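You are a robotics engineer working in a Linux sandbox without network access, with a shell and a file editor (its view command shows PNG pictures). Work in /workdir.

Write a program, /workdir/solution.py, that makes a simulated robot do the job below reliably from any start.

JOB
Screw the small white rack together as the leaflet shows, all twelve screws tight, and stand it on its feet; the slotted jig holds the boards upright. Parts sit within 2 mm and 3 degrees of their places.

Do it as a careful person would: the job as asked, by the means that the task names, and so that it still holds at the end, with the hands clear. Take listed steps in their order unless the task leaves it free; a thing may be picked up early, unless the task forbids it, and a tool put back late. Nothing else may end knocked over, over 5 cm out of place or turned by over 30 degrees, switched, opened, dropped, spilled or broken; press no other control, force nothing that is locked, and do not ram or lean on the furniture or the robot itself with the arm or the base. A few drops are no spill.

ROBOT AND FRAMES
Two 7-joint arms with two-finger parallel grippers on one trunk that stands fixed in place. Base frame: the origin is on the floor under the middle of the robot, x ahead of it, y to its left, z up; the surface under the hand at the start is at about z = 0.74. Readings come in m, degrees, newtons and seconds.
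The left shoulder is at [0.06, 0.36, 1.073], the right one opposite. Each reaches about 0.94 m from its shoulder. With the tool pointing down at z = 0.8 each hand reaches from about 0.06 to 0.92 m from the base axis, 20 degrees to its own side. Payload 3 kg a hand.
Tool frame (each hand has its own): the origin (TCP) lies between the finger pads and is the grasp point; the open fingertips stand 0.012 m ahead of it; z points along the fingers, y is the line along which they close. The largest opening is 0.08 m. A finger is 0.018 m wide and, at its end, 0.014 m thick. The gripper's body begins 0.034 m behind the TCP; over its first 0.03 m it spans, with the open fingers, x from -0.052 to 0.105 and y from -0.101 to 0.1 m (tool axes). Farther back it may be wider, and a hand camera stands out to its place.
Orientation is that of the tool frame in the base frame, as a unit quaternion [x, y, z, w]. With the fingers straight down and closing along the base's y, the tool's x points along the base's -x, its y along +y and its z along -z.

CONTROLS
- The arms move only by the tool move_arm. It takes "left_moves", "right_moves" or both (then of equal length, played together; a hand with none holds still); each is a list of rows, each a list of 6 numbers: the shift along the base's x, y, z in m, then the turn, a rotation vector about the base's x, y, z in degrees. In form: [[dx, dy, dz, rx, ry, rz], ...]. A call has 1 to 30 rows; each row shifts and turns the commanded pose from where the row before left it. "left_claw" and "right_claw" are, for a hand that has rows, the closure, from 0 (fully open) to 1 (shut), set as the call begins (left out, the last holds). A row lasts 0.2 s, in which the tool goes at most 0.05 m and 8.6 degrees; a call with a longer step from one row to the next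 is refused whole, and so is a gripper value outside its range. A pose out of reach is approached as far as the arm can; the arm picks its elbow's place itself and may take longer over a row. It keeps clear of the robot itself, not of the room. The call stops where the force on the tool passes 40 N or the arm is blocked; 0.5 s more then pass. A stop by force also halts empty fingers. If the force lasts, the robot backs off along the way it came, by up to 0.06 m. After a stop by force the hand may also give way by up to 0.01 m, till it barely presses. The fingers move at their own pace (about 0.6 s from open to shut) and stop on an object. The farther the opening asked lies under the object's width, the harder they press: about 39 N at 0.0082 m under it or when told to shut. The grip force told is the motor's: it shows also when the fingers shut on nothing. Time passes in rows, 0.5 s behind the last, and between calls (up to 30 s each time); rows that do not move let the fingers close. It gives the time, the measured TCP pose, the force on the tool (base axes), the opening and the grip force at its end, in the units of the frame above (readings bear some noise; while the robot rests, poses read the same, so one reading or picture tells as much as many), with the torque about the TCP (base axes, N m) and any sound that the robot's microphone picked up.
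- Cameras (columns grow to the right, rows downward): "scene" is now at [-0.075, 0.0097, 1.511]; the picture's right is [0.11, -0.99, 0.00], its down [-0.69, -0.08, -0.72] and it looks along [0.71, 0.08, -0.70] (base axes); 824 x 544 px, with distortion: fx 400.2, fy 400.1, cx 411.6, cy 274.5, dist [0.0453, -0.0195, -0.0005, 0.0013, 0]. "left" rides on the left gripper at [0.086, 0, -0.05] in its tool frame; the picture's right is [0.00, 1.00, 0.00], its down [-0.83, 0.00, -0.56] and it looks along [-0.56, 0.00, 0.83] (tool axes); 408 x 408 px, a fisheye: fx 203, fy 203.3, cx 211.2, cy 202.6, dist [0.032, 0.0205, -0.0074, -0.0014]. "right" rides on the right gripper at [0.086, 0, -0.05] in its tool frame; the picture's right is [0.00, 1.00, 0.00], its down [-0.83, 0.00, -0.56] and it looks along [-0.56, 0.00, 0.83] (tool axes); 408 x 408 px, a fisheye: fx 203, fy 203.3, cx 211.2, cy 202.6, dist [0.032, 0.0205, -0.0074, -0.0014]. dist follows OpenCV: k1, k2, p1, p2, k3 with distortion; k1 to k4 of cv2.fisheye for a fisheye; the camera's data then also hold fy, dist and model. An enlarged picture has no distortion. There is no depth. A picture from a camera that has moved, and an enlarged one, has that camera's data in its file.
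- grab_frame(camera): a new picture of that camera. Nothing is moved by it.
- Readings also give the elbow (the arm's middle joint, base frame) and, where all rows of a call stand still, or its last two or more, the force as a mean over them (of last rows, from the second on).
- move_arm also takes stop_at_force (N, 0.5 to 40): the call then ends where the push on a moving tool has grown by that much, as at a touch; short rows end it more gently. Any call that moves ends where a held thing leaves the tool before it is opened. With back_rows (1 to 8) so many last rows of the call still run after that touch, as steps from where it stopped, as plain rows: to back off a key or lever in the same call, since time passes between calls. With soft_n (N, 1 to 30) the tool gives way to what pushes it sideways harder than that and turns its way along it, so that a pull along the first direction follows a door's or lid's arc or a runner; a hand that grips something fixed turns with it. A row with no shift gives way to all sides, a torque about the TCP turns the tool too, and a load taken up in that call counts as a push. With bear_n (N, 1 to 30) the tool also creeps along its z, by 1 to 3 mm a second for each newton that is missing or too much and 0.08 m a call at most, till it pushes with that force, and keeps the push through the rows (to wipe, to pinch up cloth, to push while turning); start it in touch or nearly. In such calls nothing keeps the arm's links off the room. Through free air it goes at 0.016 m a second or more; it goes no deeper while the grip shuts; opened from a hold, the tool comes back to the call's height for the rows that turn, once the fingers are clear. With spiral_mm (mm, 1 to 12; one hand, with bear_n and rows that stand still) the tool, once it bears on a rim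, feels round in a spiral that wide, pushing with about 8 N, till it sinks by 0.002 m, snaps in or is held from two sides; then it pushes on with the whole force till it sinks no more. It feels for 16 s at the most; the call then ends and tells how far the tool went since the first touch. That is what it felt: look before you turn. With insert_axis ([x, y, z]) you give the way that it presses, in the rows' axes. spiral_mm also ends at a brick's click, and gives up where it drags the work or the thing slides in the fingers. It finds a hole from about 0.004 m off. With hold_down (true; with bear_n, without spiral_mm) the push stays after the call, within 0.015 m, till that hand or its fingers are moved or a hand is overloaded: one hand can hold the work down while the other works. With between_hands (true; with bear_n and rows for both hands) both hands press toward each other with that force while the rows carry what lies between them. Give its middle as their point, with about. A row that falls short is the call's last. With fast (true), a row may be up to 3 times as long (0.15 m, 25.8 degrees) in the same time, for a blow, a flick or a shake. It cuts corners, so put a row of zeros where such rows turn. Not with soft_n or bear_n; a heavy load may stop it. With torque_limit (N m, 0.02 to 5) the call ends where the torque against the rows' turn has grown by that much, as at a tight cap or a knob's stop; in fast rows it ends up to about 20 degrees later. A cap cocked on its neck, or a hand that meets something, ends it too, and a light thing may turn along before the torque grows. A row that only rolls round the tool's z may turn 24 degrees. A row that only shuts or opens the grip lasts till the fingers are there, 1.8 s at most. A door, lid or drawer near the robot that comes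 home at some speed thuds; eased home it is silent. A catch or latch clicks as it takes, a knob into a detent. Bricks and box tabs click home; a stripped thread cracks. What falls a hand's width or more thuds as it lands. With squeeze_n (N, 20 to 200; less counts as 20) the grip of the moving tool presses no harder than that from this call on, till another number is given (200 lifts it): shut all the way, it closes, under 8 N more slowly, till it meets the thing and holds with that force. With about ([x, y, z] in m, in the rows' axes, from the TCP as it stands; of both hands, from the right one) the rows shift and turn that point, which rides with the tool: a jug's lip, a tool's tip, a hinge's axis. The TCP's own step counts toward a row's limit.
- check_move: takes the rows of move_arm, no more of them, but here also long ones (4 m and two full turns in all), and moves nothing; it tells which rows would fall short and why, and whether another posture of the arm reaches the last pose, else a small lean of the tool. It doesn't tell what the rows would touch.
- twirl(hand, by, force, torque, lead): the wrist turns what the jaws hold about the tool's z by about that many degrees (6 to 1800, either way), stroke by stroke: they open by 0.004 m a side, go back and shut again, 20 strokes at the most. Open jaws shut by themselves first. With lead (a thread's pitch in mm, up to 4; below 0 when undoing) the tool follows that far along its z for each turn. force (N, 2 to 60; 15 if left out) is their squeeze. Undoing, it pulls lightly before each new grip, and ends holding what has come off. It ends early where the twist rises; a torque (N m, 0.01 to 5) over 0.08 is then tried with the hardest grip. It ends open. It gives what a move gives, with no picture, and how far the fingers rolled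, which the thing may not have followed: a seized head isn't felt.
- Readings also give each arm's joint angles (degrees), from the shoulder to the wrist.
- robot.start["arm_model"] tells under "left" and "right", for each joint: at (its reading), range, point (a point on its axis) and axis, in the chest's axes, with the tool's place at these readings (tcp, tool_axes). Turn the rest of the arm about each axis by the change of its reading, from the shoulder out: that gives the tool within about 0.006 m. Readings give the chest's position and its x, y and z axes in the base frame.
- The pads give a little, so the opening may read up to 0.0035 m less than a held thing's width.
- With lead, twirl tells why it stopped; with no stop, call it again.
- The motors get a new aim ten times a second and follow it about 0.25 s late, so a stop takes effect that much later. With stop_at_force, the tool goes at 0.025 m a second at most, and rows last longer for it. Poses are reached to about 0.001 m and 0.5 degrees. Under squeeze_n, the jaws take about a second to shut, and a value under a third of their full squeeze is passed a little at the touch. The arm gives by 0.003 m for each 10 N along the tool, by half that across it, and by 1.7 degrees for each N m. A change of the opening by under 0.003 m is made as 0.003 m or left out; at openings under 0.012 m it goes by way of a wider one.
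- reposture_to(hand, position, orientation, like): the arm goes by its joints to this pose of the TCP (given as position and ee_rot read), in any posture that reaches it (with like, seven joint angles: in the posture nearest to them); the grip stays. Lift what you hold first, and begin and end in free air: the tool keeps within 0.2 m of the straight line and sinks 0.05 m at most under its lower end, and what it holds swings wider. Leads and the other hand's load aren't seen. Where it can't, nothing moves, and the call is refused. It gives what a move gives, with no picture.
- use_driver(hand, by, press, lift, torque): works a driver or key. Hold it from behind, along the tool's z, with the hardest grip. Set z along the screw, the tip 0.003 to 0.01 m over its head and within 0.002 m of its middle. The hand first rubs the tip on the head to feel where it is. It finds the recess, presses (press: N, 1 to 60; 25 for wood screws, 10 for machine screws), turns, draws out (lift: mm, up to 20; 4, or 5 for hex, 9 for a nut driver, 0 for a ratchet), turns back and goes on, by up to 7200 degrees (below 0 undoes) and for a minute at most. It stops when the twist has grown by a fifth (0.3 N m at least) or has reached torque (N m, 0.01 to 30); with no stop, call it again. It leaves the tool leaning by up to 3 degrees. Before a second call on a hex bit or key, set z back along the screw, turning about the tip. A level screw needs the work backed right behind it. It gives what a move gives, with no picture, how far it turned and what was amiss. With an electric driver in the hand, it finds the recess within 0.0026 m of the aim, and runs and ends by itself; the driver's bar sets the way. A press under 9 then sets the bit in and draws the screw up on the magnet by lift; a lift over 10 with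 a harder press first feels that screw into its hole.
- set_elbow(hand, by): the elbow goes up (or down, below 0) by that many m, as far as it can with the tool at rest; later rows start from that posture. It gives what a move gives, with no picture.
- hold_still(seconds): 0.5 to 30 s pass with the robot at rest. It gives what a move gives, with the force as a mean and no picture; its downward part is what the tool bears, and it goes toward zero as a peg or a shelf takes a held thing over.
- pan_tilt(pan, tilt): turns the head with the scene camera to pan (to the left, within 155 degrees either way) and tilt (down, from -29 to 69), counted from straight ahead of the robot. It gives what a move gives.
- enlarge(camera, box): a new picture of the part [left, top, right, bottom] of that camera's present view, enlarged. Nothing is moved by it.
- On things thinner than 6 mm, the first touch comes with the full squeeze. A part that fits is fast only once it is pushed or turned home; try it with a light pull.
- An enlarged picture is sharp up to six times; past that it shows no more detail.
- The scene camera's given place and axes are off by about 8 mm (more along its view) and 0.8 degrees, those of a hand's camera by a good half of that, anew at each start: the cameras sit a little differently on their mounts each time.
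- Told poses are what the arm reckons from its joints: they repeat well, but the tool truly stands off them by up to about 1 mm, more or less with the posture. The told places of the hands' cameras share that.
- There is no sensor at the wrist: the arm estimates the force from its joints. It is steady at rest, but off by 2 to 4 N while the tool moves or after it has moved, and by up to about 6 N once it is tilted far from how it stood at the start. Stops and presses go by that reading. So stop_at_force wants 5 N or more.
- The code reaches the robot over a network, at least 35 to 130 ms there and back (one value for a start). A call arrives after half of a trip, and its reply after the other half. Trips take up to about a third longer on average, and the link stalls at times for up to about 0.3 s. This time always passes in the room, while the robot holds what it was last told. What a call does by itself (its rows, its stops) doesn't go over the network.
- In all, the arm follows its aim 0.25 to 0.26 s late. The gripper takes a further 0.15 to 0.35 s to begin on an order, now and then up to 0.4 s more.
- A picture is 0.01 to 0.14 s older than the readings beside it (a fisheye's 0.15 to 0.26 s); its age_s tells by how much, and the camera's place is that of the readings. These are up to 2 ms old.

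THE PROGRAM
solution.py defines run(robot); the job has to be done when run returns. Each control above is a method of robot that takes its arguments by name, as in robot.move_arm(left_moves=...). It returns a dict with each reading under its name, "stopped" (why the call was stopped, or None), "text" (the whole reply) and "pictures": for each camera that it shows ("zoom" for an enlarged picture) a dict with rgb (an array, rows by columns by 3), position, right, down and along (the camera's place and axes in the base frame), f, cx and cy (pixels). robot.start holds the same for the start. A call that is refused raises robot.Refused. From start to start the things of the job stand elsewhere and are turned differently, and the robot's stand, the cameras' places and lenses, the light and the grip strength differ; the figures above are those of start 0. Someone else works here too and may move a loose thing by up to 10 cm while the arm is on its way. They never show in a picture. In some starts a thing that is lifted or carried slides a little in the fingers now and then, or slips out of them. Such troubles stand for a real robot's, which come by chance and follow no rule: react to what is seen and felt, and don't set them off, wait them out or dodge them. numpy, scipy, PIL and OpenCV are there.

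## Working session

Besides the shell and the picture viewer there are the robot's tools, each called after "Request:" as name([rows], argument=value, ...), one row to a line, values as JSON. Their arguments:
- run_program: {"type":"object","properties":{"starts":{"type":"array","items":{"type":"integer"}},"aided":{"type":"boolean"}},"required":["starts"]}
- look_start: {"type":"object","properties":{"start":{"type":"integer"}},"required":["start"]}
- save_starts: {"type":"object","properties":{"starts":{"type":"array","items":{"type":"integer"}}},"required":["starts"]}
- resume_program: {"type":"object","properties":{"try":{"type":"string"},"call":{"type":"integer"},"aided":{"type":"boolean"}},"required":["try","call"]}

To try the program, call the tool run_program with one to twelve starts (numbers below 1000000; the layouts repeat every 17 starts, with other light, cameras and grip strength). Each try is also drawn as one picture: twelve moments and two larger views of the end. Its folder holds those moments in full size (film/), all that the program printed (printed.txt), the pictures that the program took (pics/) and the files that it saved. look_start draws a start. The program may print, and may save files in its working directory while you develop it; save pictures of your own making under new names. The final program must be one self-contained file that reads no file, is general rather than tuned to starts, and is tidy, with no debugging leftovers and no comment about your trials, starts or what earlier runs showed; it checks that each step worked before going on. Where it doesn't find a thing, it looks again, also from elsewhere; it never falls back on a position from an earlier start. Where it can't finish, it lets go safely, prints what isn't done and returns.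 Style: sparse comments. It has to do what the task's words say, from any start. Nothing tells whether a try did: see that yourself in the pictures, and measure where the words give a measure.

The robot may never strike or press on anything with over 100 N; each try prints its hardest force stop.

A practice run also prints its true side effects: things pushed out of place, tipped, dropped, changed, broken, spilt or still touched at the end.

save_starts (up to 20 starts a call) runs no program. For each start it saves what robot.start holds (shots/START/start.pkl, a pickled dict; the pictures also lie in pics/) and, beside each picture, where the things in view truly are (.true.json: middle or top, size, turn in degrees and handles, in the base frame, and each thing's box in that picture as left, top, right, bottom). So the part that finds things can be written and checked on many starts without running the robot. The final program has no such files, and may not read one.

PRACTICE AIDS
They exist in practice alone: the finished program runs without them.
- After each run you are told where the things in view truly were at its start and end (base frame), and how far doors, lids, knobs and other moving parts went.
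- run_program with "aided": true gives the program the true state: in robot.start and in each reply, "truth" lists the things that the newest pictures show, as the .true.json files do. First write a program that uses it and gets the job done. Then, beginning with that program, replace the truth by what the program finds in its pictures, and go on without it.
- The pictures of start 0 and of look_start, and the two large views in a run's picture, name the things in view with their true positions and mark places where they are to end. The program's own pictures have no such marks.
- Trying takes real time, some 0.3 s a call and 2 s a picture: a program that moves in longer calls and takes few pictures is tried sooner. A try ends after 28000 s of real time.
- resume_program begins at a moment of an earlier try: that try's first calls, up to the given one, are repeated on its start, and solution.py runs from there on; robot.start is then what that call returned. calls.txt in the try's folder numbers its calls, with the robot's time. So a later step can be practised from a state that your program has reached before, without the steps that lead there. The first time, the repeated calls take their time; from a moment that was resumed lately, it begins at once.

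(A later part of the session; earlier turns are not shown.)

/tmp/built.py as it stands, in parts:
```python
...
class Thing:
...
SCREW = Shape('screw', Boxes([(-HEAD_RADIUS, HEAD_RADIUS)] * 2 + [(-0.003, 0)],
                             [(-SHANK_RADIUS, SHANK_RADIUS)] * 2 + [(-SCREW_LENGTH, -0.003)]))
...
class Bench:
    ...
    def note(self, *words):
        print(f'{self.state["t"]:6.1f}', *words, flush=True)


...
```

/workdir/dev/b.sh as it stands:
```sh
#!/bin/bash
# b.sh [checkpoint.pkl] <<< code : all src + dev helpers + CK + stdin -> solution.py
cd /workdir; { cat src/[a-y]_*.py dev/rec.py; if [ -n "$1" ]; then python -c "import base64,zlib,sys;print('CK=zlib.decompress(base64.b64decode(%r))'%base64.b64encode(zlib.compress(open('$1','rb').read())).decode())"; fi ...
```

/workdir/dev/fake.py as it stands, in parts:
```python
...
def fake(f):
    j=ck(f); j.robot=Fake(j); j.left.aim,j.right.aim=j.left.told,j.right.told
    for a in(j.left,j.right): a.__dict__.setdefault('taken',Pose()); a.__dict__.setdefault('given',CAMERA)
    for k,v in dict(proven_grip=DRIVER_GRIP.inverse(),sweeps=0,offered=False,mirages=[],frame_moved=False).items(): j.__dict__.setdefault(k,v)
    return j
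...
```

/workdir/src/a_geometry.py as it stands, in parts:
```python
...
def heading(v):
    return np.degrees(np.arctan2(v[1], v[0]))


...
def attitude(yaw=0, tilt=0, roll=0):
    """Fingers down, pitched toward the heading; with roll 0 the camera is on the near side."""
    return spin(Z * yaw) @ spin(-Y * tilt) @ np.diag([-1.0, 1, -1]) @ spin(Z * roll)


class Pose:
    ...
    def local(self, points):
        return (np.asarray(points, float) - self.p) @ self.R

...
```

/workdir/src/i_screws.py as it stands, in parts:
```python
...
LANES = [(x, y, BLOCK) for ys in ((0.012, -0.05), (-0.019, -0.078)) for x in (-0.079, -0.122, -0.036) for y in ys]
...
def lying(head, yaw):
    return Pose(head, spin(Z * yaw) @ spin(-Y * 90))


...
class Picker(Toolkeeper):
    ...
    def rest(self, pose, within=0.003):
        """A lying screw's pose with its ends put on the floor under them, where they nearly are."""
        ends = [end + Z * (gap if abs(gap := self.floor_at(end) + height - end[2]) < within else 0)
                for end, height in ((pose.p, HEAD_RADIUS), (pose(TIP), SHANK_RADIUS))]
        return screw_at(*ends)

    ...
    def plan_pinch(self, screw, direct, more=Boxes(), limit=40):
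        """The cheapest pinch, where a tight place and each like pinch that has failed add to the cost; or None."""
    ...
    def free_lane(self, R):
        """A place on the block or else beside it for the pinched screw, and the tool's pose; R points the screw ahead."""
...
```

```bash
cd /workdir; cat > /tmp/k5.py <<'E'
exec(open('/workdir/dev/fake.py').read())
for f in ('runs/058_start108/ck_5.pkl','runs/058_start105/ck_11.pkl','runs/058_start109/ck_8.pkl'):
    j=fake(f); H=j.holder.pose
    base=[t for t in j.things if t.shape is not SCREW]
    j.things=base+[Thing(SCREW,j.rest(lying(H(l)+Z*0.004,H.yaw),0.1)) for l in LANES[:12]]
    for R in (attitude(0,0),attitude(0,8),attitude(180,0),attitude(0,-25),attitude(180,-12),attitude(0,25),attitude(0,-45),attitude(180,-45)):
        try: p,t=j.free_lane(R); print(H.local(p.p).round(3),round(heading(-p.R[:,2])),end=' ')
        except Trouble as e: print('NONE',end=' '); continue
        s=Thing(SCREW,p); j.things.append(s); pl=j.plan_pinch(s,True); print(pl and round(pl[0],1),end=' | '); j.things.pop()
    print()
E
python3 /tmp/k5.py; grep -n "note(" src/*.py | grep "move(\|:=\|\.take\|\.look" | cut -c1-210; grep -c "note(" src/*.py; sed -n 1,12p src/a_geometry.py; cat src/h_parts.py | sed -n '1,89p;132,260p'
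```

```text
[-0.079 -0.14   0.005] 0 0.0 | [-0.079 -0.14   0.005] 0 0.0 | [-0.079 -0.14   0.005] 0 0.0 | [-0.079 -0.14   0.005] 0 0.0 | [-0.079 -0.14   0.005] 0 0.0 | [-0.079 -0.14   0.005] 0 0.0 | NONE NONE 
[-0.079 -0.172  0.005] 1 0.0 | [-0.079 -0.172  0.005] 1 0.0 | [-0.079 -0.172  0.005] 1 0.0 | [-0.079 -0.172  0.005] 1 0.0 | [-0.079 -0.172  0.005] 1 0.0 | [-0.079 -0.172  0.005] 1 0.0 | NONE NONE 
[-0.079 -0.14   0.005] 0 0.0 | [-0.079 -0.14   0.005] 0 0.0 | [-0.079 -0.14   0.005] 0 0.0 | [-0.079 -0.14   0.005] 0 0.0 | [-0.079 -0.14   0.005] 0 0.0 | [-0.079 -0.14   0.005] 0 0.0 | [-0.036 -0.14   0.005] -180 0.0 | [-0.036 -0.14   0.005] 0 0.0 | 
src/h_tool.py:80:        self.note('down', arm.move(seat - Z * 0.004, step=0.004, feel=True, stop_at_force=8), (arm.told.p - seat.p) * 1e3, arm.force)
src/i_screws.py:387:                self.note('raked', arm.move(*(Pose(pose.p + slip, arm.aim.R) for pose in path[1:]), step=0.002, feel=True, stop_at_force=8))
src/k_rack.py:81:        self.note('down', arm.move(tool - Z * 0.002, step=0.002, feel=True, stop_at_force=16), (arm.told.p - tool.p) * 1e3, arm.force)
src/a_geometry.py:0
src/b_arm.py:2
src/c_view.py:0
src/d_shapes.py:0
src/e_find.py:0
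src/e_screws.py:0
src/f_bench.py:3
src/g_stock.py:2
src/h_parts.py:6
src/h_tool.py:3
src/i_screws.py:16
src/j_driving.py:5
src/k_rack.py:7
"""Assemble the desk rack: boards into the jig, frames on top, twelve screws, then stand it up."""
import contextlib
import itertools

import cv2
import numpy as np
from scipy.optimize import least_squares
from scipy.spatial.transform import Rotation

X, Y, Z = np.eye(3)




# ---------------------------------------------------------------- frames, jig and boards

def frame_grips():
    """Tool poses on a lying frame with the width they meet, the best first."""
    places = [(0, 0, 90, 0.016), (0.04, 0.0555, 0, THICK), (0.04, -0.0555, 0, THICK)]
    for (u, v, yaw, width), tilt, side, roll in itertools.product(places, (10, 25, 35), (0, 180), (0, 180)):
        R = attitude(yaw + side, tilt, roll)
        yield Pose((u, v, reach_down(R) - 0.0105), R), width


BOARD_GRIP = Pose((-0.01, 0, BOARD_WIDTH / 2 - 0.013), attitude(0, 10))
UPRIGHT = spin(Y * 90) @ spin(X * 180)
CORNER = np.array([BOARD_LENGTH / 2, 0, BOARD_WIDTH / 2])
BOARD_SIDES = Shape('board', BOARD.solid, edges=BOARD.edges[BOARD.edges[:, :2, 0].max(1) > 0])
DOWN = dict(insert_axis=[0, 0, -1], feel=True)


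def slot_offset(view, rim, pitch=0.0001):
    """How far to the side of its expected place on the rim a slot shows."""
    tones = view.plan(grid(rim, (0.0025, 0.015), pitch)).mean(axis=(1, 2))
    steps = np.gradient(cv2.GaussianBlur(tones[None], (0, 0), 2.5)[0])
    width = round(SLOT_RIM / pitch)
    match = np.sqrt(np.maximum(-steps[:-width], 0) * np.maximum(steps[width:], 0))
    return (match.argmax() - (len(match) - 1) / 2) * pitch if match.max() > 0.015 else 0.0


def board_slide(view, board, pitch=0.0002):
    """How far along a held board its bare upper end shows from its expected place; 0 where that is unclear."""
    tones = view.plan(grid(board @ Pose(CORNER * [-1, 0, 1] + X * 0.015), (0.035, 0.004), pitch)).mean(0)
    steps = np.convolve(tones[:, 0] - tones[:, 2], np.repeat([-0.1, 0.1], 10), 'valid')[:-55]
    steps *= [np.ptp(tones[k + 15:k + 75].mean(1)) < 0.25 for k in range(len(steps))]
    return (steps.argmax() + 9.5) * pitch - 0.02 if steps.max() > 0.12 else 0.0


class Joiner(Workshop):
    """Handles the frames, the jig and the boards."""

    def choose(self, arm, thing, grips, goals):
        """A grip that serves both where the thing is and at one of the goals."""
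        boxes = self.others(thing)
        for sway, (grip, width), goal in itertools.product((0.035, 0.015, 0), grips, goals):
            if all(self.room(arm, [pose @ grip + Z * 0.04, pose @ grip], boxes, width + 0.014, sway=sway) > 0.001
                   for pose in (thing.pose, goal)):
                return grip, width, goal
        raise Trouble(f'no grip on the {thing.shape.name} is within reach')

    def grasp(self, arm, thing, grip, width, hover=0.04, free=LEVEL):
        """Hover over the grip, look once more, go down and shut the fingers."""
        self.travel(arm, thing.pose @ grip + Z * hover, width=width + 0.014, rest=2)
        before = thing.pose
        if not self.fit(thing, self.glance(arm, thing), free) or before.apart(thing.pose)[0] > 0.01:
            raise Trouble(f'the {thing.shape.name} is not where it was')
        goal = thing.pose @ grip
        arm.move(goal + Z * 0.014, step=0.02)
        arm.move(goal, step=0.005, stop_at_force=12)
        arm.take(thing, width)

    def set_down(self, arm, goal, width, hover=0.03):
        tool = arm.carrying(goal)
        self.travel(arm, tool + Z * hover)
        arm.move(tool + Z * 0.008, step=0.015)
        arm.move(tool - Z * 0.002, step=0.003, feel=True, stop_at_force=8)
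        arm.release(width)
        arm.back_off(Z * 0.04)

    def inspect_frame(self, frame):
        """Measure a frame and see which way its round corner lies."""
        self.sight(self.left, frame, FROM_ABOVE, FREE)
        self.take_stance(self.left, frame.pose.p - X * 0.12 * abs(frame.pose.R[0, 0]), FROM_ABOVE)
        ends = [self.left.look(frame.pose(rectangle((u - 0.05, u + 0.05), (-0.08, 0.08))[:, 0])) for u in (-0.145, 0.145)]
        frame.shape, frame.pose = identify_frame(ends, frame.pose)

    def clear_work_place(self):
        """Lay the first frame on the second."""
        arm, (first, second) = self.left, self.frames
        if not arm.held:
            for frame in (second, first):
                self.inspect_frame(frame)
            if first.shape is second.shape:
                raise Trouble('the frames do not look like a pair')
            goals = [second.pose @ Pose((0.02, 0, THICK), spin(Z * turn)) @ Pose(-X * 0.02) for turn in (0, 180)]
            grip, width, self.pile = self.choose(arm, first, frame_grips(), goals)
            self.grasp(arm, first, grip, width)
        arm.move(arm.aim + Z * 0.03, step=0.015)
        self.set_down(arm, self.pile, arm.width + 0.014)
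        self.park(arm)

    def check_board(self, turns):
        """Measure how the board sits in the fingers, in which it may have turned; gives the view of its lower end."""
        arm, board = self.left, self.left.held
        views = [arm.look(board.pose(Boxes([span, (-0.012, 0.012), (0.04, 0.055)]).corners()))
                 for span in ((-0.09, -0.03), (0.03, 0.09))]
        tool = views[0].tool
        cover = self.others(board) + arm.hand(tool, load=False)
        free = np.vstack([FREE[[1, 2, 5]], np.r_[np.cross(arm.grip.inverse().p, Y) * np.radians(0.5), Y * 0.5]])
        pose, *_ = max((refine(BOARD_SIDES, views, tool @ Pose(R=spin(Y * turn)) @ arm.grip, free, cover=cover)
                        for turn in turns), key=lambda fit: fit[2])
        pose, share, _ = refine(BOARD_SIDES, views, pose @ Pose(X * board_slide(views[0], pose)), free, cover=cover)
        self.note('board in hand', round(share, 2), (tool @ arm.grip).local(pose.p) * 1e3, spin_of((tool @ arm.grip).R.T @ pose.R))
        if share > 0.4:
            board.pose, arm.grip = pose, tool.inverse() @ pose
        return views[1]

    def lead_in(self, slot, aside):
        """Put the board's near corner in, swing the board upright along the slot's end and push; tells whether it is in."""
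        arm, jig = self.left, self.jig
        view = self.check_board((0, 7, -7))
        window = jig.pose.local(view.hit(view.project(arm.held.pose(CORNER)), jig.pose.p))[0] - 0.0035
        offset = slot_offset(view, jig.pose @ Pose((window, slot * PITCH, 0)))
        self.note('slot', offset * 1e3, window)
        jig.pose += jig.pose.R[:, 1] * offset
        corner, before, start = arm.grip(CORNER), arm.grip, self.entering(slot, 0.006, -0.005, 8)
        arm.settle(start + jig.pose.R[:, 1] * aside, corner, 3)
        trim = start.inverse() @ arm.aim
        for path, step, force in (([(0.006, 0.007, 8)], 0.002, 8), ([(-0.001, 0.007, 8), (-0.002, 0.007, 0)], 0.002, 10),
                                  ([(-0.001, 0.015, 0), (0, SLOT_DEPTH + 0.006, 0)], 0.003, 10)):
            if arm.move(*(self.entering(slot, *place) @ trim for place in path), step=step, turn=1.2, about=corner,
                        feel=True, stop_at_force=force):
                break

        def short():
            return arm.told.p[2] - self.entering(slot, 0, SLOT_DEPTH).p[2]

        self.note('short', short() * 1e3, path, arm.force, arm.reading('wrist_torque'))
        if SLOT_DEPTH / 2 > short() > 0.004:
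            arm.move(rest=5, bear_n=18, **DOWN)
        self.check_board((0, 7, -7, 15, -15))
        self.note('turned', before.apart(arm.grip), short() * 1e3)
        if short() < 0.007 and before.apart(arm.grip)[1] < 4:
            return True
        arm.back_off(Z * max(SLOT_DEPTH + 0.01 - short(), 0.01), step=0.005)
        return False

    def insert_board(self, board, slot):
        arm = self.left
        if arm.held:
            self.travel(arm, arm.aim + [-0.05, 0.15, 0.15])
            self.sight(self.right, self.jig, FROM_ABOVE, FLAT)
            self.park(self.right)
        else:
            self.sight(arm, self.jig, FROM_ABOVE, FLAT, OPEN)
            self.sight(arm, board, FROM_ABOVE, FLAT)
            self.grasp(arm, board, BOARD_GRIP, THICK, free=FLAT)
            arm.move(arm.aim + Z * 0.045, step=0.015)
        for aside in (0, 0, -0.0012, 0.0012):
            self.travel(arm, self.entering(slot, 0.006, -0.02, 8), margin=0.004)
            arm.move(self.entering(slot, 0.006, -0.01, 8), step=0.004, rest=2, feel=True, stop_at_force=10)
            if self.lead_in(slot, aside):
                break
        else:
            raise Trouble('the board does not go into its slot')
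        arm.release(0.034)
        arm.back_off(self.jig.pose.R @ [-0.05, 0, 0.01], step=0.02)
        board.pose = self.in_slot(slot)

    def stand_boards(self):
        for board, slot in zip(self.boards, (-1, 0, 1)):
            self.persist(self.insert_board, board, slot)
        self.shelves = Thing(SHELVES, self.jig.pose @ Pose.flat(0, 0, BOARD_LENGTH - SLOT_DEPTH, 90))
        self.things = [thing for thing in self.things if thing not in self.boards] + [self.shelves]

    def find_holes(self, thing):
        """Where the six holes of the standing boards or of a frame on them are, seen from close above."""
        views = self.sight(self.left, thing, FROM_CLOSE, FLAT, OPEN)
        places = thing.pose(HOLES)
        for k, place in enumerate(places):
            pixel = find_hole(views[k // 2], Pose(place), thing.shape.radius, 0.002)
            if pixel is not None:
                places[k] = views[k // 2].hit(pixel, place)
        self.note('holes at', (thing.pose.local(places) - HOLES)[:, :2].ravel() * 1e3)
        return places

    def lay_frame(self, frame):
        """Lay the frame on the boards with its holes over their pilot holes."""
        arm, shelves = self.left, self.shelves
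        if arm.held:
            self.set_down(arm, self.pile, arm.width + 0.014)
        if frame.pose.p[2] < shelves.pose.p[2]:
            self.pilots, self.pile = self.find_holes(shelves), None
        aim = goal = shelves.pose + Z * THICK
        grip, width, _ = self.choose(arm, frame, frame_grips(), [goal])
        self.sight(arm, frame, FROM_ABOVE, FREE)
        self.pile, errors = self.pile or frame.pose, []
        for allowed in (0.0011, 0.0011, 0.0013, 0.0016, 0.002):
            self.grasp(arm, frame, grip, width, free=FREE)
            if frame.pose.p[2] > shelves.pose.p[2]:
                arm.move(arm.aim + Z * 0.004, step=0.004, rest=2)
            else:
                arm.move(arm.aim + Z * 0.03, step=0.015)
                self.travel(arm, arm.carrying(aim) + Z * 0.02, rest=2)
            self.check_grip(arm)
            arm.move(arm.carrying(aim) + Z * 0.003, step=0.008, rest=2)
            arm.settle(arm.carrying(aim) + Z * 0.003, arm.grip.p, 3)
            arm.move(arm.aim - Z * 0.003, step=0.002, rest=1)
            arm.release(width + 0.012)
            arm.back_off(Z * 0.03, step=0.01)
            frame.pose = goal
            self.misses = (self.pilots - self.find_holes(frame)) * [1, 1, 0]
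            miss = np.linalg.norm((goal(HOLES) - frame.pose(HOLES))[:, :2], axis=1).max()
            self.note('misses', round(miss * 1e3, 1), self.misses[:, :2].ravel() * 1e3)
            if miss < allowed:
                self.frame, self.loose, self.tight = frame, [], []
                return
            # The arm's small errors depend on its posture and come again, so the next aim makes up for them.
            errors.append([*(frame.pose.p - aim.p)[:2], wrap(frame.pose.yaw - aim.yaw)])
            x, y, turn = np.median(errors, 0)
            aim = goal.turned(spin(-Z * turn)) - np.array([x, y, 0])
        raise Trouble('the frame does not come to lie over the pilot holes')
```

```bash
cd /workdir && ls -la . src dev && wc -l src/*.py && cat dev/full.sh && grep -n "note(" src/*.py
```

```text
.:
total 176
drwxr-xr-x   9 agent agent   4096 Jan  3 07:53 .
drwxr-xr-x  22 root  root    4096 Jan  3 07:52 ..
drwxr-xr-x   2 agent agent   4096 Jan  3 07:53 __pycache__
drwxr-xr-x   2 agent agent   4096 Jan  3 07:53 dev
drwxr-xr-x   2 agent agent   4096 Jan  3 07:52 pics
drwxr-xr-x 161 agent agent   4096 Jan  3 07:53 runs
drwxr-xr-x  39 agent agent   4096 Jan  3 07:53 shots
-rw-r--r--   1 agent agent 140217 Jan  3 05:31 solution.py
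drwxr-xr-x   2 agent agent   4096 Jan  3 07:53 src
drwxr-xr-x   3 agent agent   4096 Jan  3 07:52 start0

dev:
total 92
drwxr-xr-x 2 agent agent 4096 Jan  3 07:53 .
drwxr-xr-x 9 agent agent 4096 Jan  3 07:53 ..
-rwxr-xr-x 1 agent agent  376 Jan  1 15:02 b.sh
-rw-r--r-- 1 agent agent 1340 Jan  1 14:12 bench0.py
-rwxr-xr-x 1 agent agent  145 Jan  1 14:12 e.sh
-rw-r--r-- 1 agent agent  364 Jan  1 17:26 ed.py
-rw-r--r-- 1 agent agent 2682 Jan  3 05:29 fake.py
-rwxr-xr-x 1 agent agent  557 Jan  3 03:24 full.sh
-rw-r--r-- 1 agent agent 1897 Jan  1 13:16 kin0.py
-rw-r--r-- 1 agent agent  713 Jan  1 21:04 layouts.py
-rw-r--r-- 1 agent agent 4378 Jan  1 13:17 lib0.py
-rw-r--r-- 1 agent agent  560 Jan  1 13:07 mont.py
-rw-r--r-- 1 agent agent  655 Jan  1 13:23 more0.py
-rw-r--r-- 1 agent agent 2112 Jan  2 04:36 off.py
-rw-r--r-- 1 agent agent 9956 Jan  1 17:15 old_i.py
-rwxr-xr-x 1 agent agent  453 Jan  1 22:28 r.sh
-rw-r--r-- 1 agent agent 3231 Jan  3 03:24 rec.py
-rw-r--r-- 1 agent agent  271 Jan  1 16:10 show.py
-rw-r--r-- 1 agent agent 1614 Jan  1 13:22 view0.py
-rwxr-xr-x 1 agent agent  127 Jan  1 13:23 x.sh

src:
total 168
drwxr-xr-x 2 agent agent  4096 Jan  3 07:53 .
drwxr-xr-x 9 agent agent  4096 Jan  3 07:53 ..
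-rw-r--r-- 1 agent agent  7388 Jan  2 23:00 a_geometry.py
-rw-r--r-- 1 agent agent 12908 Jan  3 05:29 b_arm.py
-rw-r--r-- 1 agent agent  2582 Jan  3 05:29 c_view.py
-rw-r--r-- 1 agent agent  6408 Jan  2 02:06 d_shapes.py
-rw-r--r-- 1 agent agent 10253 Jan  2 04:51 e_find.py
-rw-r--r-- 1 agent agent  6053 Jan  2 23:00 e_screws.py
-rw-r--r-- 1 agent agent 11711 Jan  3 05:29 f_bench.py
-rw-r--r-- 1 agent agent  8675 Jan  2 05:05 g_stock.py
-rw-r--r-- 1 agent agent 13651 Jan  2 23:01 h_parts.py
-rw-r--r-- 1 agent agent  4696 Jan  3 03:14 h_tool.py
-rw-r--r-- 1 agent agent 35095 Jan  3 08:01 i_screws.py
-rw-r--r-- 1 agent agent  9619 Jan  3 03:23 j_driving.py
-rw-r--r-- 1 agent agent  7664 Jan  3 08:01 k_rack.py
   209 src/a_geometry.py
   266 src/b_arm.py
    56 src/c_view.py
   125 src/d_shapes.py
   195 src/e_find.py
   114 src/e_screws.py
   225 src/f_bench.py
   161 src/g_stock.py
   252 src/h_parts.py
   105 src/h_tool.py
   620 src/i_screws.py
   194 src/j_driving.py
   158 src/k_rack.py
  2680 total
#!/bin/bash
# full.sh [ck first-step [last-step]] : dev build that runs the steps with checkpoints
cd /workdir
dev/b.sh $1 <<EOT
def run(robot):
    j=restore(robot,CK) if 'CK' in globals() else fresh(robot,Builder)
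    def go():
        steps=j.steps()
        for k in range(${2:-0},${3:-15}):
            name,step,tries=steps[k]; j.robot.tag=f's{k}'; j.note('STEP',k,name,'cpu',round(time.process_time()),'wall',time.strftime('%H:%M:%S'))
            j.persist(step,tries=tries)
            checkpoint(j,k+1)
        print('DONE')
    guarded(j,go)
EOT
src/b_arm.py:230:            self.bench.note('elbow', before, self.joints, easy, (self.told.p - self.aim.p) * 1e3)
src/b_arm.py:257:        self.bench.note('camera', fit * 1e3)
src/f_bench.py:193:        self.note('touch', (height - middle[2]) * 1e3)
src/f_bench.py:222:                self.note(f'{trouble}; trying again')
src/f_bench.py:224:    def note(self, *words):
src/g_stock.py:106:            self.note('edges', shape.name, count, round(share, 2), fitted.p.round(4), spin_of(fitted.R).round(2))
src/g_stock.py:112:            self.note('holes', shape.name, count, round(share, 2), fitted.p.round(4), spin_of(fitted.R).round(2))
src/h_parts.py:143:        self.note('board in hand', round(share, 2), (tool @ arm.grip).local(pose.p) * 1e3, spin_of((tool @ arm.grip).R.T @ pose.R))
src/h_parts.py:154:        self.note('slot', offset * 1e3, window)
src/h_parts.py:168:        self.note('short', short() * 1e3, path, arm.force, arm.reading('wrist_torque'))
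src/h_parts.py:172:        self.note('turned', before.apart(arm.grip), short() * 1e3)
src/h_parts.py:214:        self.note('holes at', (thing.pose.local(places) - HOLES)[:, :2].ravel() * 1e3)
src/h_parts.py:244:            self.note('misses', round(miss * 1e3, 1), self.misses[:, :2].ravel() * 1e3)
src/h_tool.py:57:            self.note('driver turn', turn)
src/h_tool.py:80:        self.note('down', arm.move(seat - Z * 0.004, step=0.004, feel=True, stop_at_force=8), (arm.told.p - seat.p) * 1e3, arm.force)
src/h_tool.py:83:            self.note('spiral', (arm.told.p - seat.p) * 1e3)
src/i_screws.py:151:        self.note('screws', len(found), [(*holder.pose.local(p.p).round(3), round(heading(-p.R[:, 2])), round(s, 2)) for p, s in found])
src/i_screws.py:200:        self.note('spot', round(score, 2), (found.p - pose.p) * 1e3, round(heading(-found.R[:, 2]) - heading(-pose.R[:, 2])))
src/i_screws.py:214:                self.note('swung', arm.joints, joints)
src/i_screws.py:222:        self.note('pinch', (pose.local(before([[0, 0, 0], TIP])) * 1e3).round().tolist(), round(heading(-pose.R[:, 0])))
src/i_screws.py:234:        self.note('down', (arm.told.p - pose.p) * 1e3)
src/i_screws.py:238:        self.note('width', arm.width)
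src/i_screws.py:308:        self.note('laid')
src/i_screws.py:365:                self.note('stroke', round(stroke[0], 1), len(stroke[1]), self.holder.pose.local(screw.pose.p).round(3))
src/i_screws.py:387:                self.note('raked', arm.move(*(Pose(pose.p + slip, arm.aim.R) for pose in path[1:]), step=0.002, feel=True, stop_at_force=8))
src/i_screws.py:400:                self.note('slide', np.round(shifts, 3).tolist(), ahead, aside, tilt)
src/i_screws.py:435:            self.note('holder off', shift * 1e3)
src/i_screws.py:448:            self.note('cost', direct, round(limit, 1), self.holder.pose.local(best[0].pose.p).round(3))
src/i_screws.py:494:        self.note('pivoted', arm.joints)
src/i_screws.py:545:            self.note('hole', (seen - hole) * 1e3, miss * 1e3)
src/i_screws.py:563:        self.note('in hand', round(best[1], 2), (best[0].p - (tool @ arm.grip).p) * 1e3, spin_of(best[0].R @ (tool @ arm.grip).R.T))
src/i_screws.py:596:            self.note('in', depth * 1e3, deepest)
src/j_driving.py:73:            self.note('bit', arm.grip.local(tip) * 1e3)
src/j_driving.py:94:        self.note('stud', index, (hole - expected) * 1e3, (head - hole) * 1e3)
src/j_driving.py:107:            self.note('seat', (self.bit() - head) * 1e3, arm.force)
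src/j_driving.py:125:            self.note('pressed', (self.bit() - pilot) * 1e3, arm.force)
src/j_driving.py:140:            self.note('run', (self.bit()[2] - self.frame.pose.p[2]) * 1e3, arm.force, arm.reading('wrist_torque'))
src/k_rack.py:42:        self.note('rack', share, count, (seen.p - rack.pose.p) * 1e3, seen.yaw - rack.pose.yaw)
src/k_rack.py:64:            self.note('pushed', jig.pose.p - home.p, arm.force)
src/k_rack.py:66:            self.note('lifted', arm.force, arm.reading('wrist_torque'))
src/k_rack.py:77:        self.note('above', arm.force, arm.reading('wrist_torque'))
src/k_rack.py:79:        self.note('turned', arm.force, arm.reading('wrist_torque'), arm.joints)
src/k_rack.py:81:        self.note('down', arm.move(tool - Z * 0.002, step=0.002, feel=True, stop_at_force=16), (arm.told.p - tool.p) * 1e3, arm.force)
src/k_rack.py:112:        self.note('standing', share, count, (pose.p - rack.pose.p) * 1e3)
```

```bash
cd /workdir && cat src/a_geometry.py src/e_find.py
```

```text
"""Assemble the desk rack: boards into the jig, frames on top, twelve screws, then stand it up."""
import contextlib
import itertools

import cv2
import numpy as np
from scipy.optimize import least_squares
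from scipy.spatial.transform import Rotation

X, Y, Z = np.eye(3)


class Trouble(Exception):
    """A step did not work out."""


class Bump(Trouble):
    """A move was stopped or fell short."""


class Barred(Trouble):
    """There is no clear way to a pose."""


class Lost(Trouble):
    """The held thing left the fingers."""


class Failure(Exception):
    """A step that the job needs has failed for good."""


# ---------------------------------------------------------------- geometry

def unit(v):
    v = np.asarray(v, float)
    return v / np.linalg.norm(v, axis=-1, keepdims=True)


def wrap(degrees, period=360):
    return (degrees + period / 2) % period - period / 2


def whole_steps(values, step):
    return np.round(values / step - 0.05 * np.sign(values)) * step


def spin(degrees):
    return Rotation.from_rotvec(np.asarray(degrees, float), degrees=True).as_matrix()


def spin_of(matrix):
    return Rotation.from_matrix(matrix).as_rotvec(degrees=True)


def spin_between(a, b):
    axis = np.cross(unit(a), unit(b))
    sine = np.linalg.norm(axis)
    return spin(axis / max(sine, 1e-12) * np.degrees(np.arctan2(sine, unit(a) @ unit(b))))


def heading(v):
    return np.degrees(np.arctan2(v[1], v[0]))


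def level(yaw):
    return np.array([np.cos(np.radians(yaw)), np.sin(np.radians(yaw)), 0.0])


def attitude(yaw=0, tilt=0, roll=0):
    """Fingers down, pitched toward the heading; with roll 0 the camera is on the near side."""
    return spin(Z * yaw) @ spin(-Y * tilt) @ np.diag([-1.0, 1, -1]) @ spin(Z * roll)


class Pose:
    def __init__(self, p=(0, 0, 0), R=None):
        self.p = np.array(p, float)
        self.R = np.eye(3) if R is None else np.array(R, float)

    @staticmethod
    def flat(x, y, z, yaw):
        return Pose((x, y, z), spin(Z * yaw))

    @staticmethod
    def holding(local, place, R):
        """The pose with axes R that has its point `local` at `place`."""
        return Pose(np.asarray(place) - R @ np.asarray(local), R)

    def __call__(self, points):
        return self.p + np.asarray(points, float) @ self.R.T

    def __matmul__(self, other):
        return Pose(self(other.p), self.R @ other.R)

    def __add__(self, shift):
        return Pose(self.p + shift, self.R)

    def __sub__(self, shift):
        return Pose(self.p - shift, self.R)

    @property
    def yaw(self):
        return heading(self.R[:, 0])

    def local(self, points):
        return (np.asarray(points, float) - self.p) @ self.R

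    def inverse(self):
        return Pose(-self.p @ self.R, self.R.T)

    def at_height(self, z):
        return Pose((self.p[0], self.p[1], z), self.R)

    def turned(self, R, about=None):
        about = self.p if about is None else about
        return Pose(about + R @ (self.p - about), R @ self.R)

    def back(self, distance):
        return self - self.R[:, 2] * distance

    def nudged(self, six):
        """Shifted (m) and turned (degrees) in its own axes."""
        return self @ Pose(six[:3], spin(six[3:]))

    def apart(self, other):
        return np.linalg.norm(other.p - self.p), np.linalg.norm(spin_of(other.R @ self.R.T))

    def toward(self, other, step, turn, about=(0, 0, 0)):
        """Poses on the way to another; the own point `about` goes straight."""
        start, end, twist = self(about), other(about), spin_of(other.R @ self.R.T)
        angle = np.linalg.norm(twist)
        way = np.linalg.norm(end - start) + np.radians(angle) * np.linalg.norm(about)
        count = max(1, int(np.ceil(max(way / step, angle / turn))))
        return [Pose.holding(about, start + (end - start) * k, spin(twist * k) @ self.R)
                for k in np.arange(1, count + 1) / count]


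class Boxes:
    """Oriented boxes: middles, axes and half sizes."""

    def __init__(self, *spans):
        spans = np.array(spans, float).reshape(-1, 3, 2)
        self.c, self.h = spans.mean(2), np.ptp(spans, axis=2) / 2
        self.R = np.tile(np.eye(3), (len(spans), 1, 1))

    @staticmethod
    def of(c, R, h):
        boxes = Boxes()
        boxes.c, boxes.R, boxes.h = c, R, h
        return boxes

    def __add__(self, other):
        return Boxes.of(*(np.concatenate([getattr(self, k), getattr(other, k)]) for k in 'cRh'))

    def __getitem__(self, keep):
        return Boxes.of(self.c[keep], self.R[keep], self.h[keep])

    def at(self, pose):
        return Boxes.of(pose(self.c), pose.R @ self.R, self.h)

    def grown(self, margin):
        return Boxes.of(self.c, self.R, self.h + margin)

    def near(self, point, distance):
        outside = np.maximum(abs(np.einsum('bki,bk->bi', self.R, point - self.c)) - self.h, 0)
        return self[np.linalg.norm(outside, axis=1) < distance]

    def corners(self):
        signs = np.array(list(itertools.product((-1, 1), repeat=3)))
        return (self.c[:, None] + np.einsum('bij,bkj->bki', self.R, self.h[:, None] * signs)).reshape(-1, 3)

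    def gap(self, other):
        """A lower bound of the distance to the other boxes, by separating axes."""
        if not len(self.c) or not len(other.c):
            return 1.0
        C = np.einsum('aki,bkj->abij', self.R, other.R)
        t = np.einsum('aki,abk->abi', self.R, other.c[None] - self.c[:, None])
        A, ha, hb = abs(C), self.h[:, None], other.h[None]
        gaps = np.maximum((abs(t) - ha - (A * hb[:, :, None]).sum(3)).max(2),
                          (abs((C * t[..., None]).sum(2)) - hb - (A * ha[..., None]).sum(2)).max(2))
        a, b = np.nonzero(gaps < 0.03)
        if len(a):
            C, A, t, ha, hb = C[a, b], A[a, b], t[a, b, :, None], self.h[a, :, None], other.h[b, None]
            i, j = [1, 2, 0], [2, 0, 1]
            cross = (abs(t[:, j] * C[:, i] - t[:, i] * C[:, j]) - ha[:, i] * A[:, j] - ha[:, j] * A[:, i]
                     - hb[..., i] * A[..., j] - hb[..., j] * A[..., i])
            sine = np.sqrt(np.maximum(1 - C * C, 0))
            cross = np.where(sine > 0.02, cross / np.maximum(sine, 0.02), -1)
            gaps[a, b] = np.maximum(gaps[a, b], cross.max((1, 2)))
        return gaps.min()

    def edges(self):
        """Each edge as its two ends and the outward normals of its two faces."""
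        found = []
        for c, R, h in zip(self.c, self.R, self.h):
            for axis, s, t in itertools.product(range(3), (-1, 1), (-1, 1)):
                i, j = (axis + 1) % 3, (axis + 2) % 3
                middle = c + s * h[i] * R[:, i] + t * h[j] * R[:, j]
                found.append([middle - h[axis] * R[:, axis], middle + h[axis] * R[:, axis], s * R[:, i], t * R[:, j]])
        return np.array(found)

    def hide(self, eye, points):
        """Which of the points lie behind a box, seen from the eye; a box right at the eye is the camera's own."""
        start = np.einsum('bki,bk->bi', self.R, eye - self.c)[None]
        way = np.einsum('bki,nk->nbi', self.R, points - eye)
        way = np.where(abs(way) < 1e-9, 1e-9, way)
        near, far = (-self.h + 3e-4 - start) / way, (self.h - 3e-4 - start) / way
        enter, leave = np.minimum(near, far).max(2), np.maximum(near, far).min(2)
        return ((enter < leave) & (enter < 1) & (enter * np.linalg.norm(way, axis=2) > 0.015)).any(1)


# ---------------------------------------------------------------- finding and measuring

def cue_map(kind, views, points):
    """How clearly each point of a plane shows an edge (as a doubled angle), a stripe, a spot or orange."""
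    pitch = np.linalg.norm(points[0, 1] - points[0, 0])
    total, count = np.zeros(points.shape[:2] + (2,), np.float32), np.zeros(points.shape[:2], np.float32)
    for view in views:
        plan, seen = view.plan(points), view.sees(points, 6)
        if kind == 'edge':
            plan = cv2.GaussianBlur(plan, (0, 0), 0.7)
            gx, gy = (cv2.Sobel(plan, cv2.CV_32F, *order, scale=1 / 8) for order in ((1, 0), (0, 1)))
            xx, yy, xy = (gx * gx).sum(2), (gy * gy).sum(2), (gx * gy).sum(2)
            total += np.dstack([xx - yy, 2 * xy]) * (seen / (xx + yy + 0.07 ** 2))[..., None]
        elif kind == 'orange':
            total[..., 0] += np.clip((plan[..., 0] - plan[..., 1] - 0.45) / 0.15, 0, 1) * seen
        else:
            window = np.ones((2 * int((0.007 if kind == 'spot' else 0.017) / pitch) + 1,) * 2, np.uint8)
            if kind == 'light':
                relief = cv2.morphologyEx(plan[..., 2], cv2.MORPH_TOPHAT, window)
            else:
                relief = cv2.morphologyEx(plan.mean(2), cv2.MORPH_BLACKHAT, window)
            total[..., 0] += np.minimum(relief / 0.4, 1) * seen
        count += seen
    return total / np.maximum(count, 1)[..., None]


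def stencil(kind, lines, side):
    """The pattern that lines (in pixels from the middle) leave on a cue map, less its surroundings."""
    image = np.zeros((2 * side + 1, 2 * side + 1, 2), np.float32)
    for a, b in lines:
        length = np.linalg.norm(b - a)
        x, y = np.round(np.linspace(a, b, 1 + int(2 * length))[:, :2] + side).astype(int).T
        value = -level(2 * heading(b - a)) if kind == 'edge' else X
        np.add.at(image, (y, x), value[:2] * length / len(x))
    blur = {'edge': 3.5, 'spot': 3.5, 'orange': 30}.get(kind, 7)
    return cv2.GaussianBlur(image, (0, 0), 0.8) - 0.8 * cv2.GaussianBlur(image, (0, 0), blur)


def search(shape, views, centre, half, yaws, pitch=0.002, count=1):
    """The best flat poses, with their scores, of a shape whose origin is near `centre`, at that height."""
    side = int(np.linalg.norm(shape.outline[:, :2, :2], axis=2).max() / pitch) + 12
    layers = []
    for kind, lines in shape.cues:
        weight = pitch / np.linalg.norm(lines[:, 1] - lines[:, 0], axis=1).sum() / len(shape.cues)
        for z in np.unique(lines[:, 0, 2]):
            points = grid(Pose(centre + Z * z), np.add(half, side * pitch), pitch)
            layers.append((kind, lines[lines[:, 0, 2] == z] / pitch, cue_map(kind, views, points) * weight))
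    best = turns = None
    for yaw in yaws:
        score = sum(cv2.matchTemplate(np.float32(cues), stencil(kind, lines @ spin(Z * yaw).T, side), cv2.TM_CCORR)
                    for kind, lines, cues in layers)
        if best is None:
            best, turns = score, np.full(score.shape, float(yaw))
        turns[score > best] = yaw
        best = np.maximum(best, score)
    found = []
    for _ in range(count):
        row, column = np.unravel_index(best.argmax(), best.shape)
        x, y = centre[:2] + (np.array([column, row]) - (np.array(best.shape[::-1]) - 1) / 2) * pitch
        found.append((Pose.flat(x, y, centre[2], turns[row, column]), float(best[row, column])))
        cv2.circle(best, (int(column), int(row)), int(0.06 / pitch), -1, -1)
    return found


def locate(shape, views, centre, half, yaw=0, turn=90, count=3):
    """A coarse search, then a fine one at the likeliest places; gives poses and scores, the best first."""
    rough = search(shape, views, centre, half, yaw + np.arange(-turn, turn + 1, 4.0), 0.004, count)
    fine = [search(shape, views, pose.p, (0.01, 0.01), pose.yaw + np.array([-3, -1, 1, 3]))[0] for pose, _ in rough]
    return sorted(fine, key=lambda found: -found[1])


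def identify_frame(views, pose):
    """Which frame has its holes at the pose, and its pose the right way round."""
    def likeness(choice):
        rail = choice[0].cues[1][1]
        points = np.linspace(rail[:, 0], rail[:, 1], 200).reshape(-1, 3)
        points = choice[1](points[points[:, 0] > 0.14])
        tones = [view.sample(view.project(points[view.sees(points)])[None])[0, :, 2]
                 for view in views if view.sees(points).any()]
        return np.mean(np.concatenate(tones)) if tones else 0.0

    return max(itertools.product(FRAMES, (pose, pose.turned(spin(Z * 180)))), key=likeness)


def edge_marks(view, shape, pose, reach, cover=Boxes(), spacing=0.004):
    """Points of the shape's visible edges, with the edge found beside each in the picture."""
    eye = pose.local(view.pose.p)
    points, ways = [], []
    for a, b, *normals in shape.edges:
        if max(unit(eye - (a + b) / 2) @ normal for normal in normals) > 0.03:
            count = max(1, int(np.linalg.norm(b - a) / spacing))
            points.append(a + (b - a) * (np.arange(count)[:, None] + 0.5) / count)
            ways.append(np.tile(unit(b - a), (count, 1)))
    return trace(view, pose, np.vstack(points), np.vstack(ways), reach, shape.solid.at(pose) + cover) if points else None


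def trace(view, pose, points, ways, reach, cover, dark=False):
    """Find the edges that run along `ways` beside the points; with `dark`, those that are dark on one given side."""
    keep = view.sees(pose(points), 5) & ~cover.hide(view.pose.p, pose(points))
    if not keep.any():
        return None
    points, ways = points[keep], ways[keep]
    pixels, scale = view.project(pose(points)), view.scale(pose(points))
    along = unit(view.project(pose(points + ways * 1e-3)) - pixels)
    across = along[:, ::-1] * [-1, 1]
    span = np.maximum(reach * scale, 2.5)
    offsets = np.linspace(-1.25, 1.25, 41) * span[:, None]
    line = pixels[:, None] + offsets[..., None] * across[:, None]
    half = np.maximum(span / 16, 0.8)[:, None, None] * across[:, None]
    slope = sum(view.sample(line + side + half) - view.sample(line + side - half)
                for side in (along[:, None] * k for k in (-2, -1, 0, 1, 2))) / 5
    slope = np.maximum(slope.mean(2), 0) if dark else np.linalg.norm(slope, axis=2)
    peak = 1 + (slope * np.exp(-0.7 * (offsets / span[:, None]) ** 2))[:, 1:-1].argmax(1)
    rows = np.arange(len(peak))
    left, top, right = (slope[rows, peak + k] for k in (-1, 0, 1))
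    shift = offsets[rows, peak] + span / 16 * np.clip((right - left) / (4 * top - 2 * left - 2 * right + 1e-9), -1, 1)
    weight = np.clip(top / 0.2, 0, 1) * (top > 0.05)
    return points, pixels + shift[:, None] * across, across / scale[:, None], weight


def find_hole(view, pose, radius, reach):
    """The pixel of the middle of a dark disc near the origin of a pose, on its xy plane, or None."""
    pitch = radius / 8
    points = grid(pose, reach + 2 * radius, pitch)
    if not view.sees(pose(np.array([[1, 0, 0], [-1, 0, 0], [0, 1, 0], [0, -1, 0]]) * radius * 1.3)).all():
        return None
    plan = view.plan(points).mean(2)
    y, x = np.mgrid[-14:15, -14:15]
    distance = np.hypot(x, y)
    inner, outer = distance < 7.5, (distance > 9) & (distance < 13)
    match = cv2.matchTemplate(plan, np.float32(outer / outer.sum() - inner / inner.sum()), cv2.TM_CCORR)
    _, contrast, _, place = cv2.minMaxLoc(match)
    if contrast < 0.3:
        return None
    middle = np.array(place) + 14.0
    light = np.exp(plan)
    angles = np.linspace(0, 2 * np.pi, 40, endpoint=False)
    spokes, radii = np.c_[np.cos(angles), np.sin(angles)], np.linspace(4, 12, 33)
    for _ in range(2):
        profile = view.sample(middle + spokes[:, None] * radii[:, None], light)
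        slope = np.maximum(np.diff(profile, axis=1), 0) ** 2 + 1e-9
        rim = slope @ (radii[1:] + radii[:-1]) / 2 / slope.sum(1)
        circle = least_squares(lambda v: spokes @ v[:2] + v[2] - rim, [0, 0, 8], loss='cauchy', f_scale=0.3)
        middle = middle + circle.x[:2]
    if abs(circle.x[2] - 8) > 2 or np.median(abs(circle.fun)) > 0.6:
        return None
    return view.project(pose([*((middle - (np.array(plan.shape) - 1) / 2) * pitch), 0]))


def hole_marks(view, shape, pose, reach, cover=Boxes()):
    """Like edge_marks, two marks for each hole that shows."""
    marks = []
    for hole in shape.holes[~cover.hide(view.pose.p, pose(shape.holes))]:
        pixel = find_hole(view, pose @ Pose(hole), shape.radius, reach)
        if pixel is not None:
            marks += [(hole, pixel, axis / view.scale(pose(hole)), 1.0) for axis in np.eye(2)]
    return tuple(map(np.array, zip(*marks))) if marks else None


def misfit(view, marks, pose):
    points, pixels, across, _ = marks
    return ((view.project(pose(points)) - pixels) * across).sum(1)


def freedom(pose, shifts=(), turns=()):
    """Unit steps of a pose along and about directions of the base frame."""
    return np.array([np.r_[way @ pose.R * 1e-3, 0, 0, 0] for way in shifts]
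                    + [np.r_[0, 0, 0, way @ pose.R * 0.5] for way in turns])


FREE = np.diag([1e-3] * 3 + [0.5] * 3)
FLAT, LEVEL = FREE[[0, 1, 5]], FREE[[0, 1, 2, 5]]


def refine(shape, views, pose, free=FLAT, reaches=(0.006, 0.003, 0.0015, 0.001), marker=edge_marks, cover=Boxes()):
    """Fit the pose to the pictures; gives it with the share of marks that agree, and the number of their points."""
    share, agreed = 0.0, 0
    for reach in reaches:
        seen = [(view, marks) for view in views if (marks := marker(view, shape, pose, reach, cover))]
        if not seen:
            return pose, 0.0, 0
        weight = np.concatenate([marks[3] for _, marks in seen])

        def errors(change):
            moved = pose.nudged(change @ free)
            return np.r_[np.concatenate([misfit(view, marks, moved) for view, marks in seen]) * weight / reach,
                         change * 2e-5 / reach]

        fit = least_squares(errors, np.zeros(len(free)), loss='cauchy', f_scale=0.25, max_nfev=12)
        pose = pose.nudged(fit.x @ free)
        good = (weight > 0) & (abs(fit.fun[:len(weight)]) < 0.5 * weight)
        share, agreed = good.mean(), len(np.unique(np.vstack([marks[0] for _, marks in seen])[good], axis=0))
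    return pose, share, agreed
```

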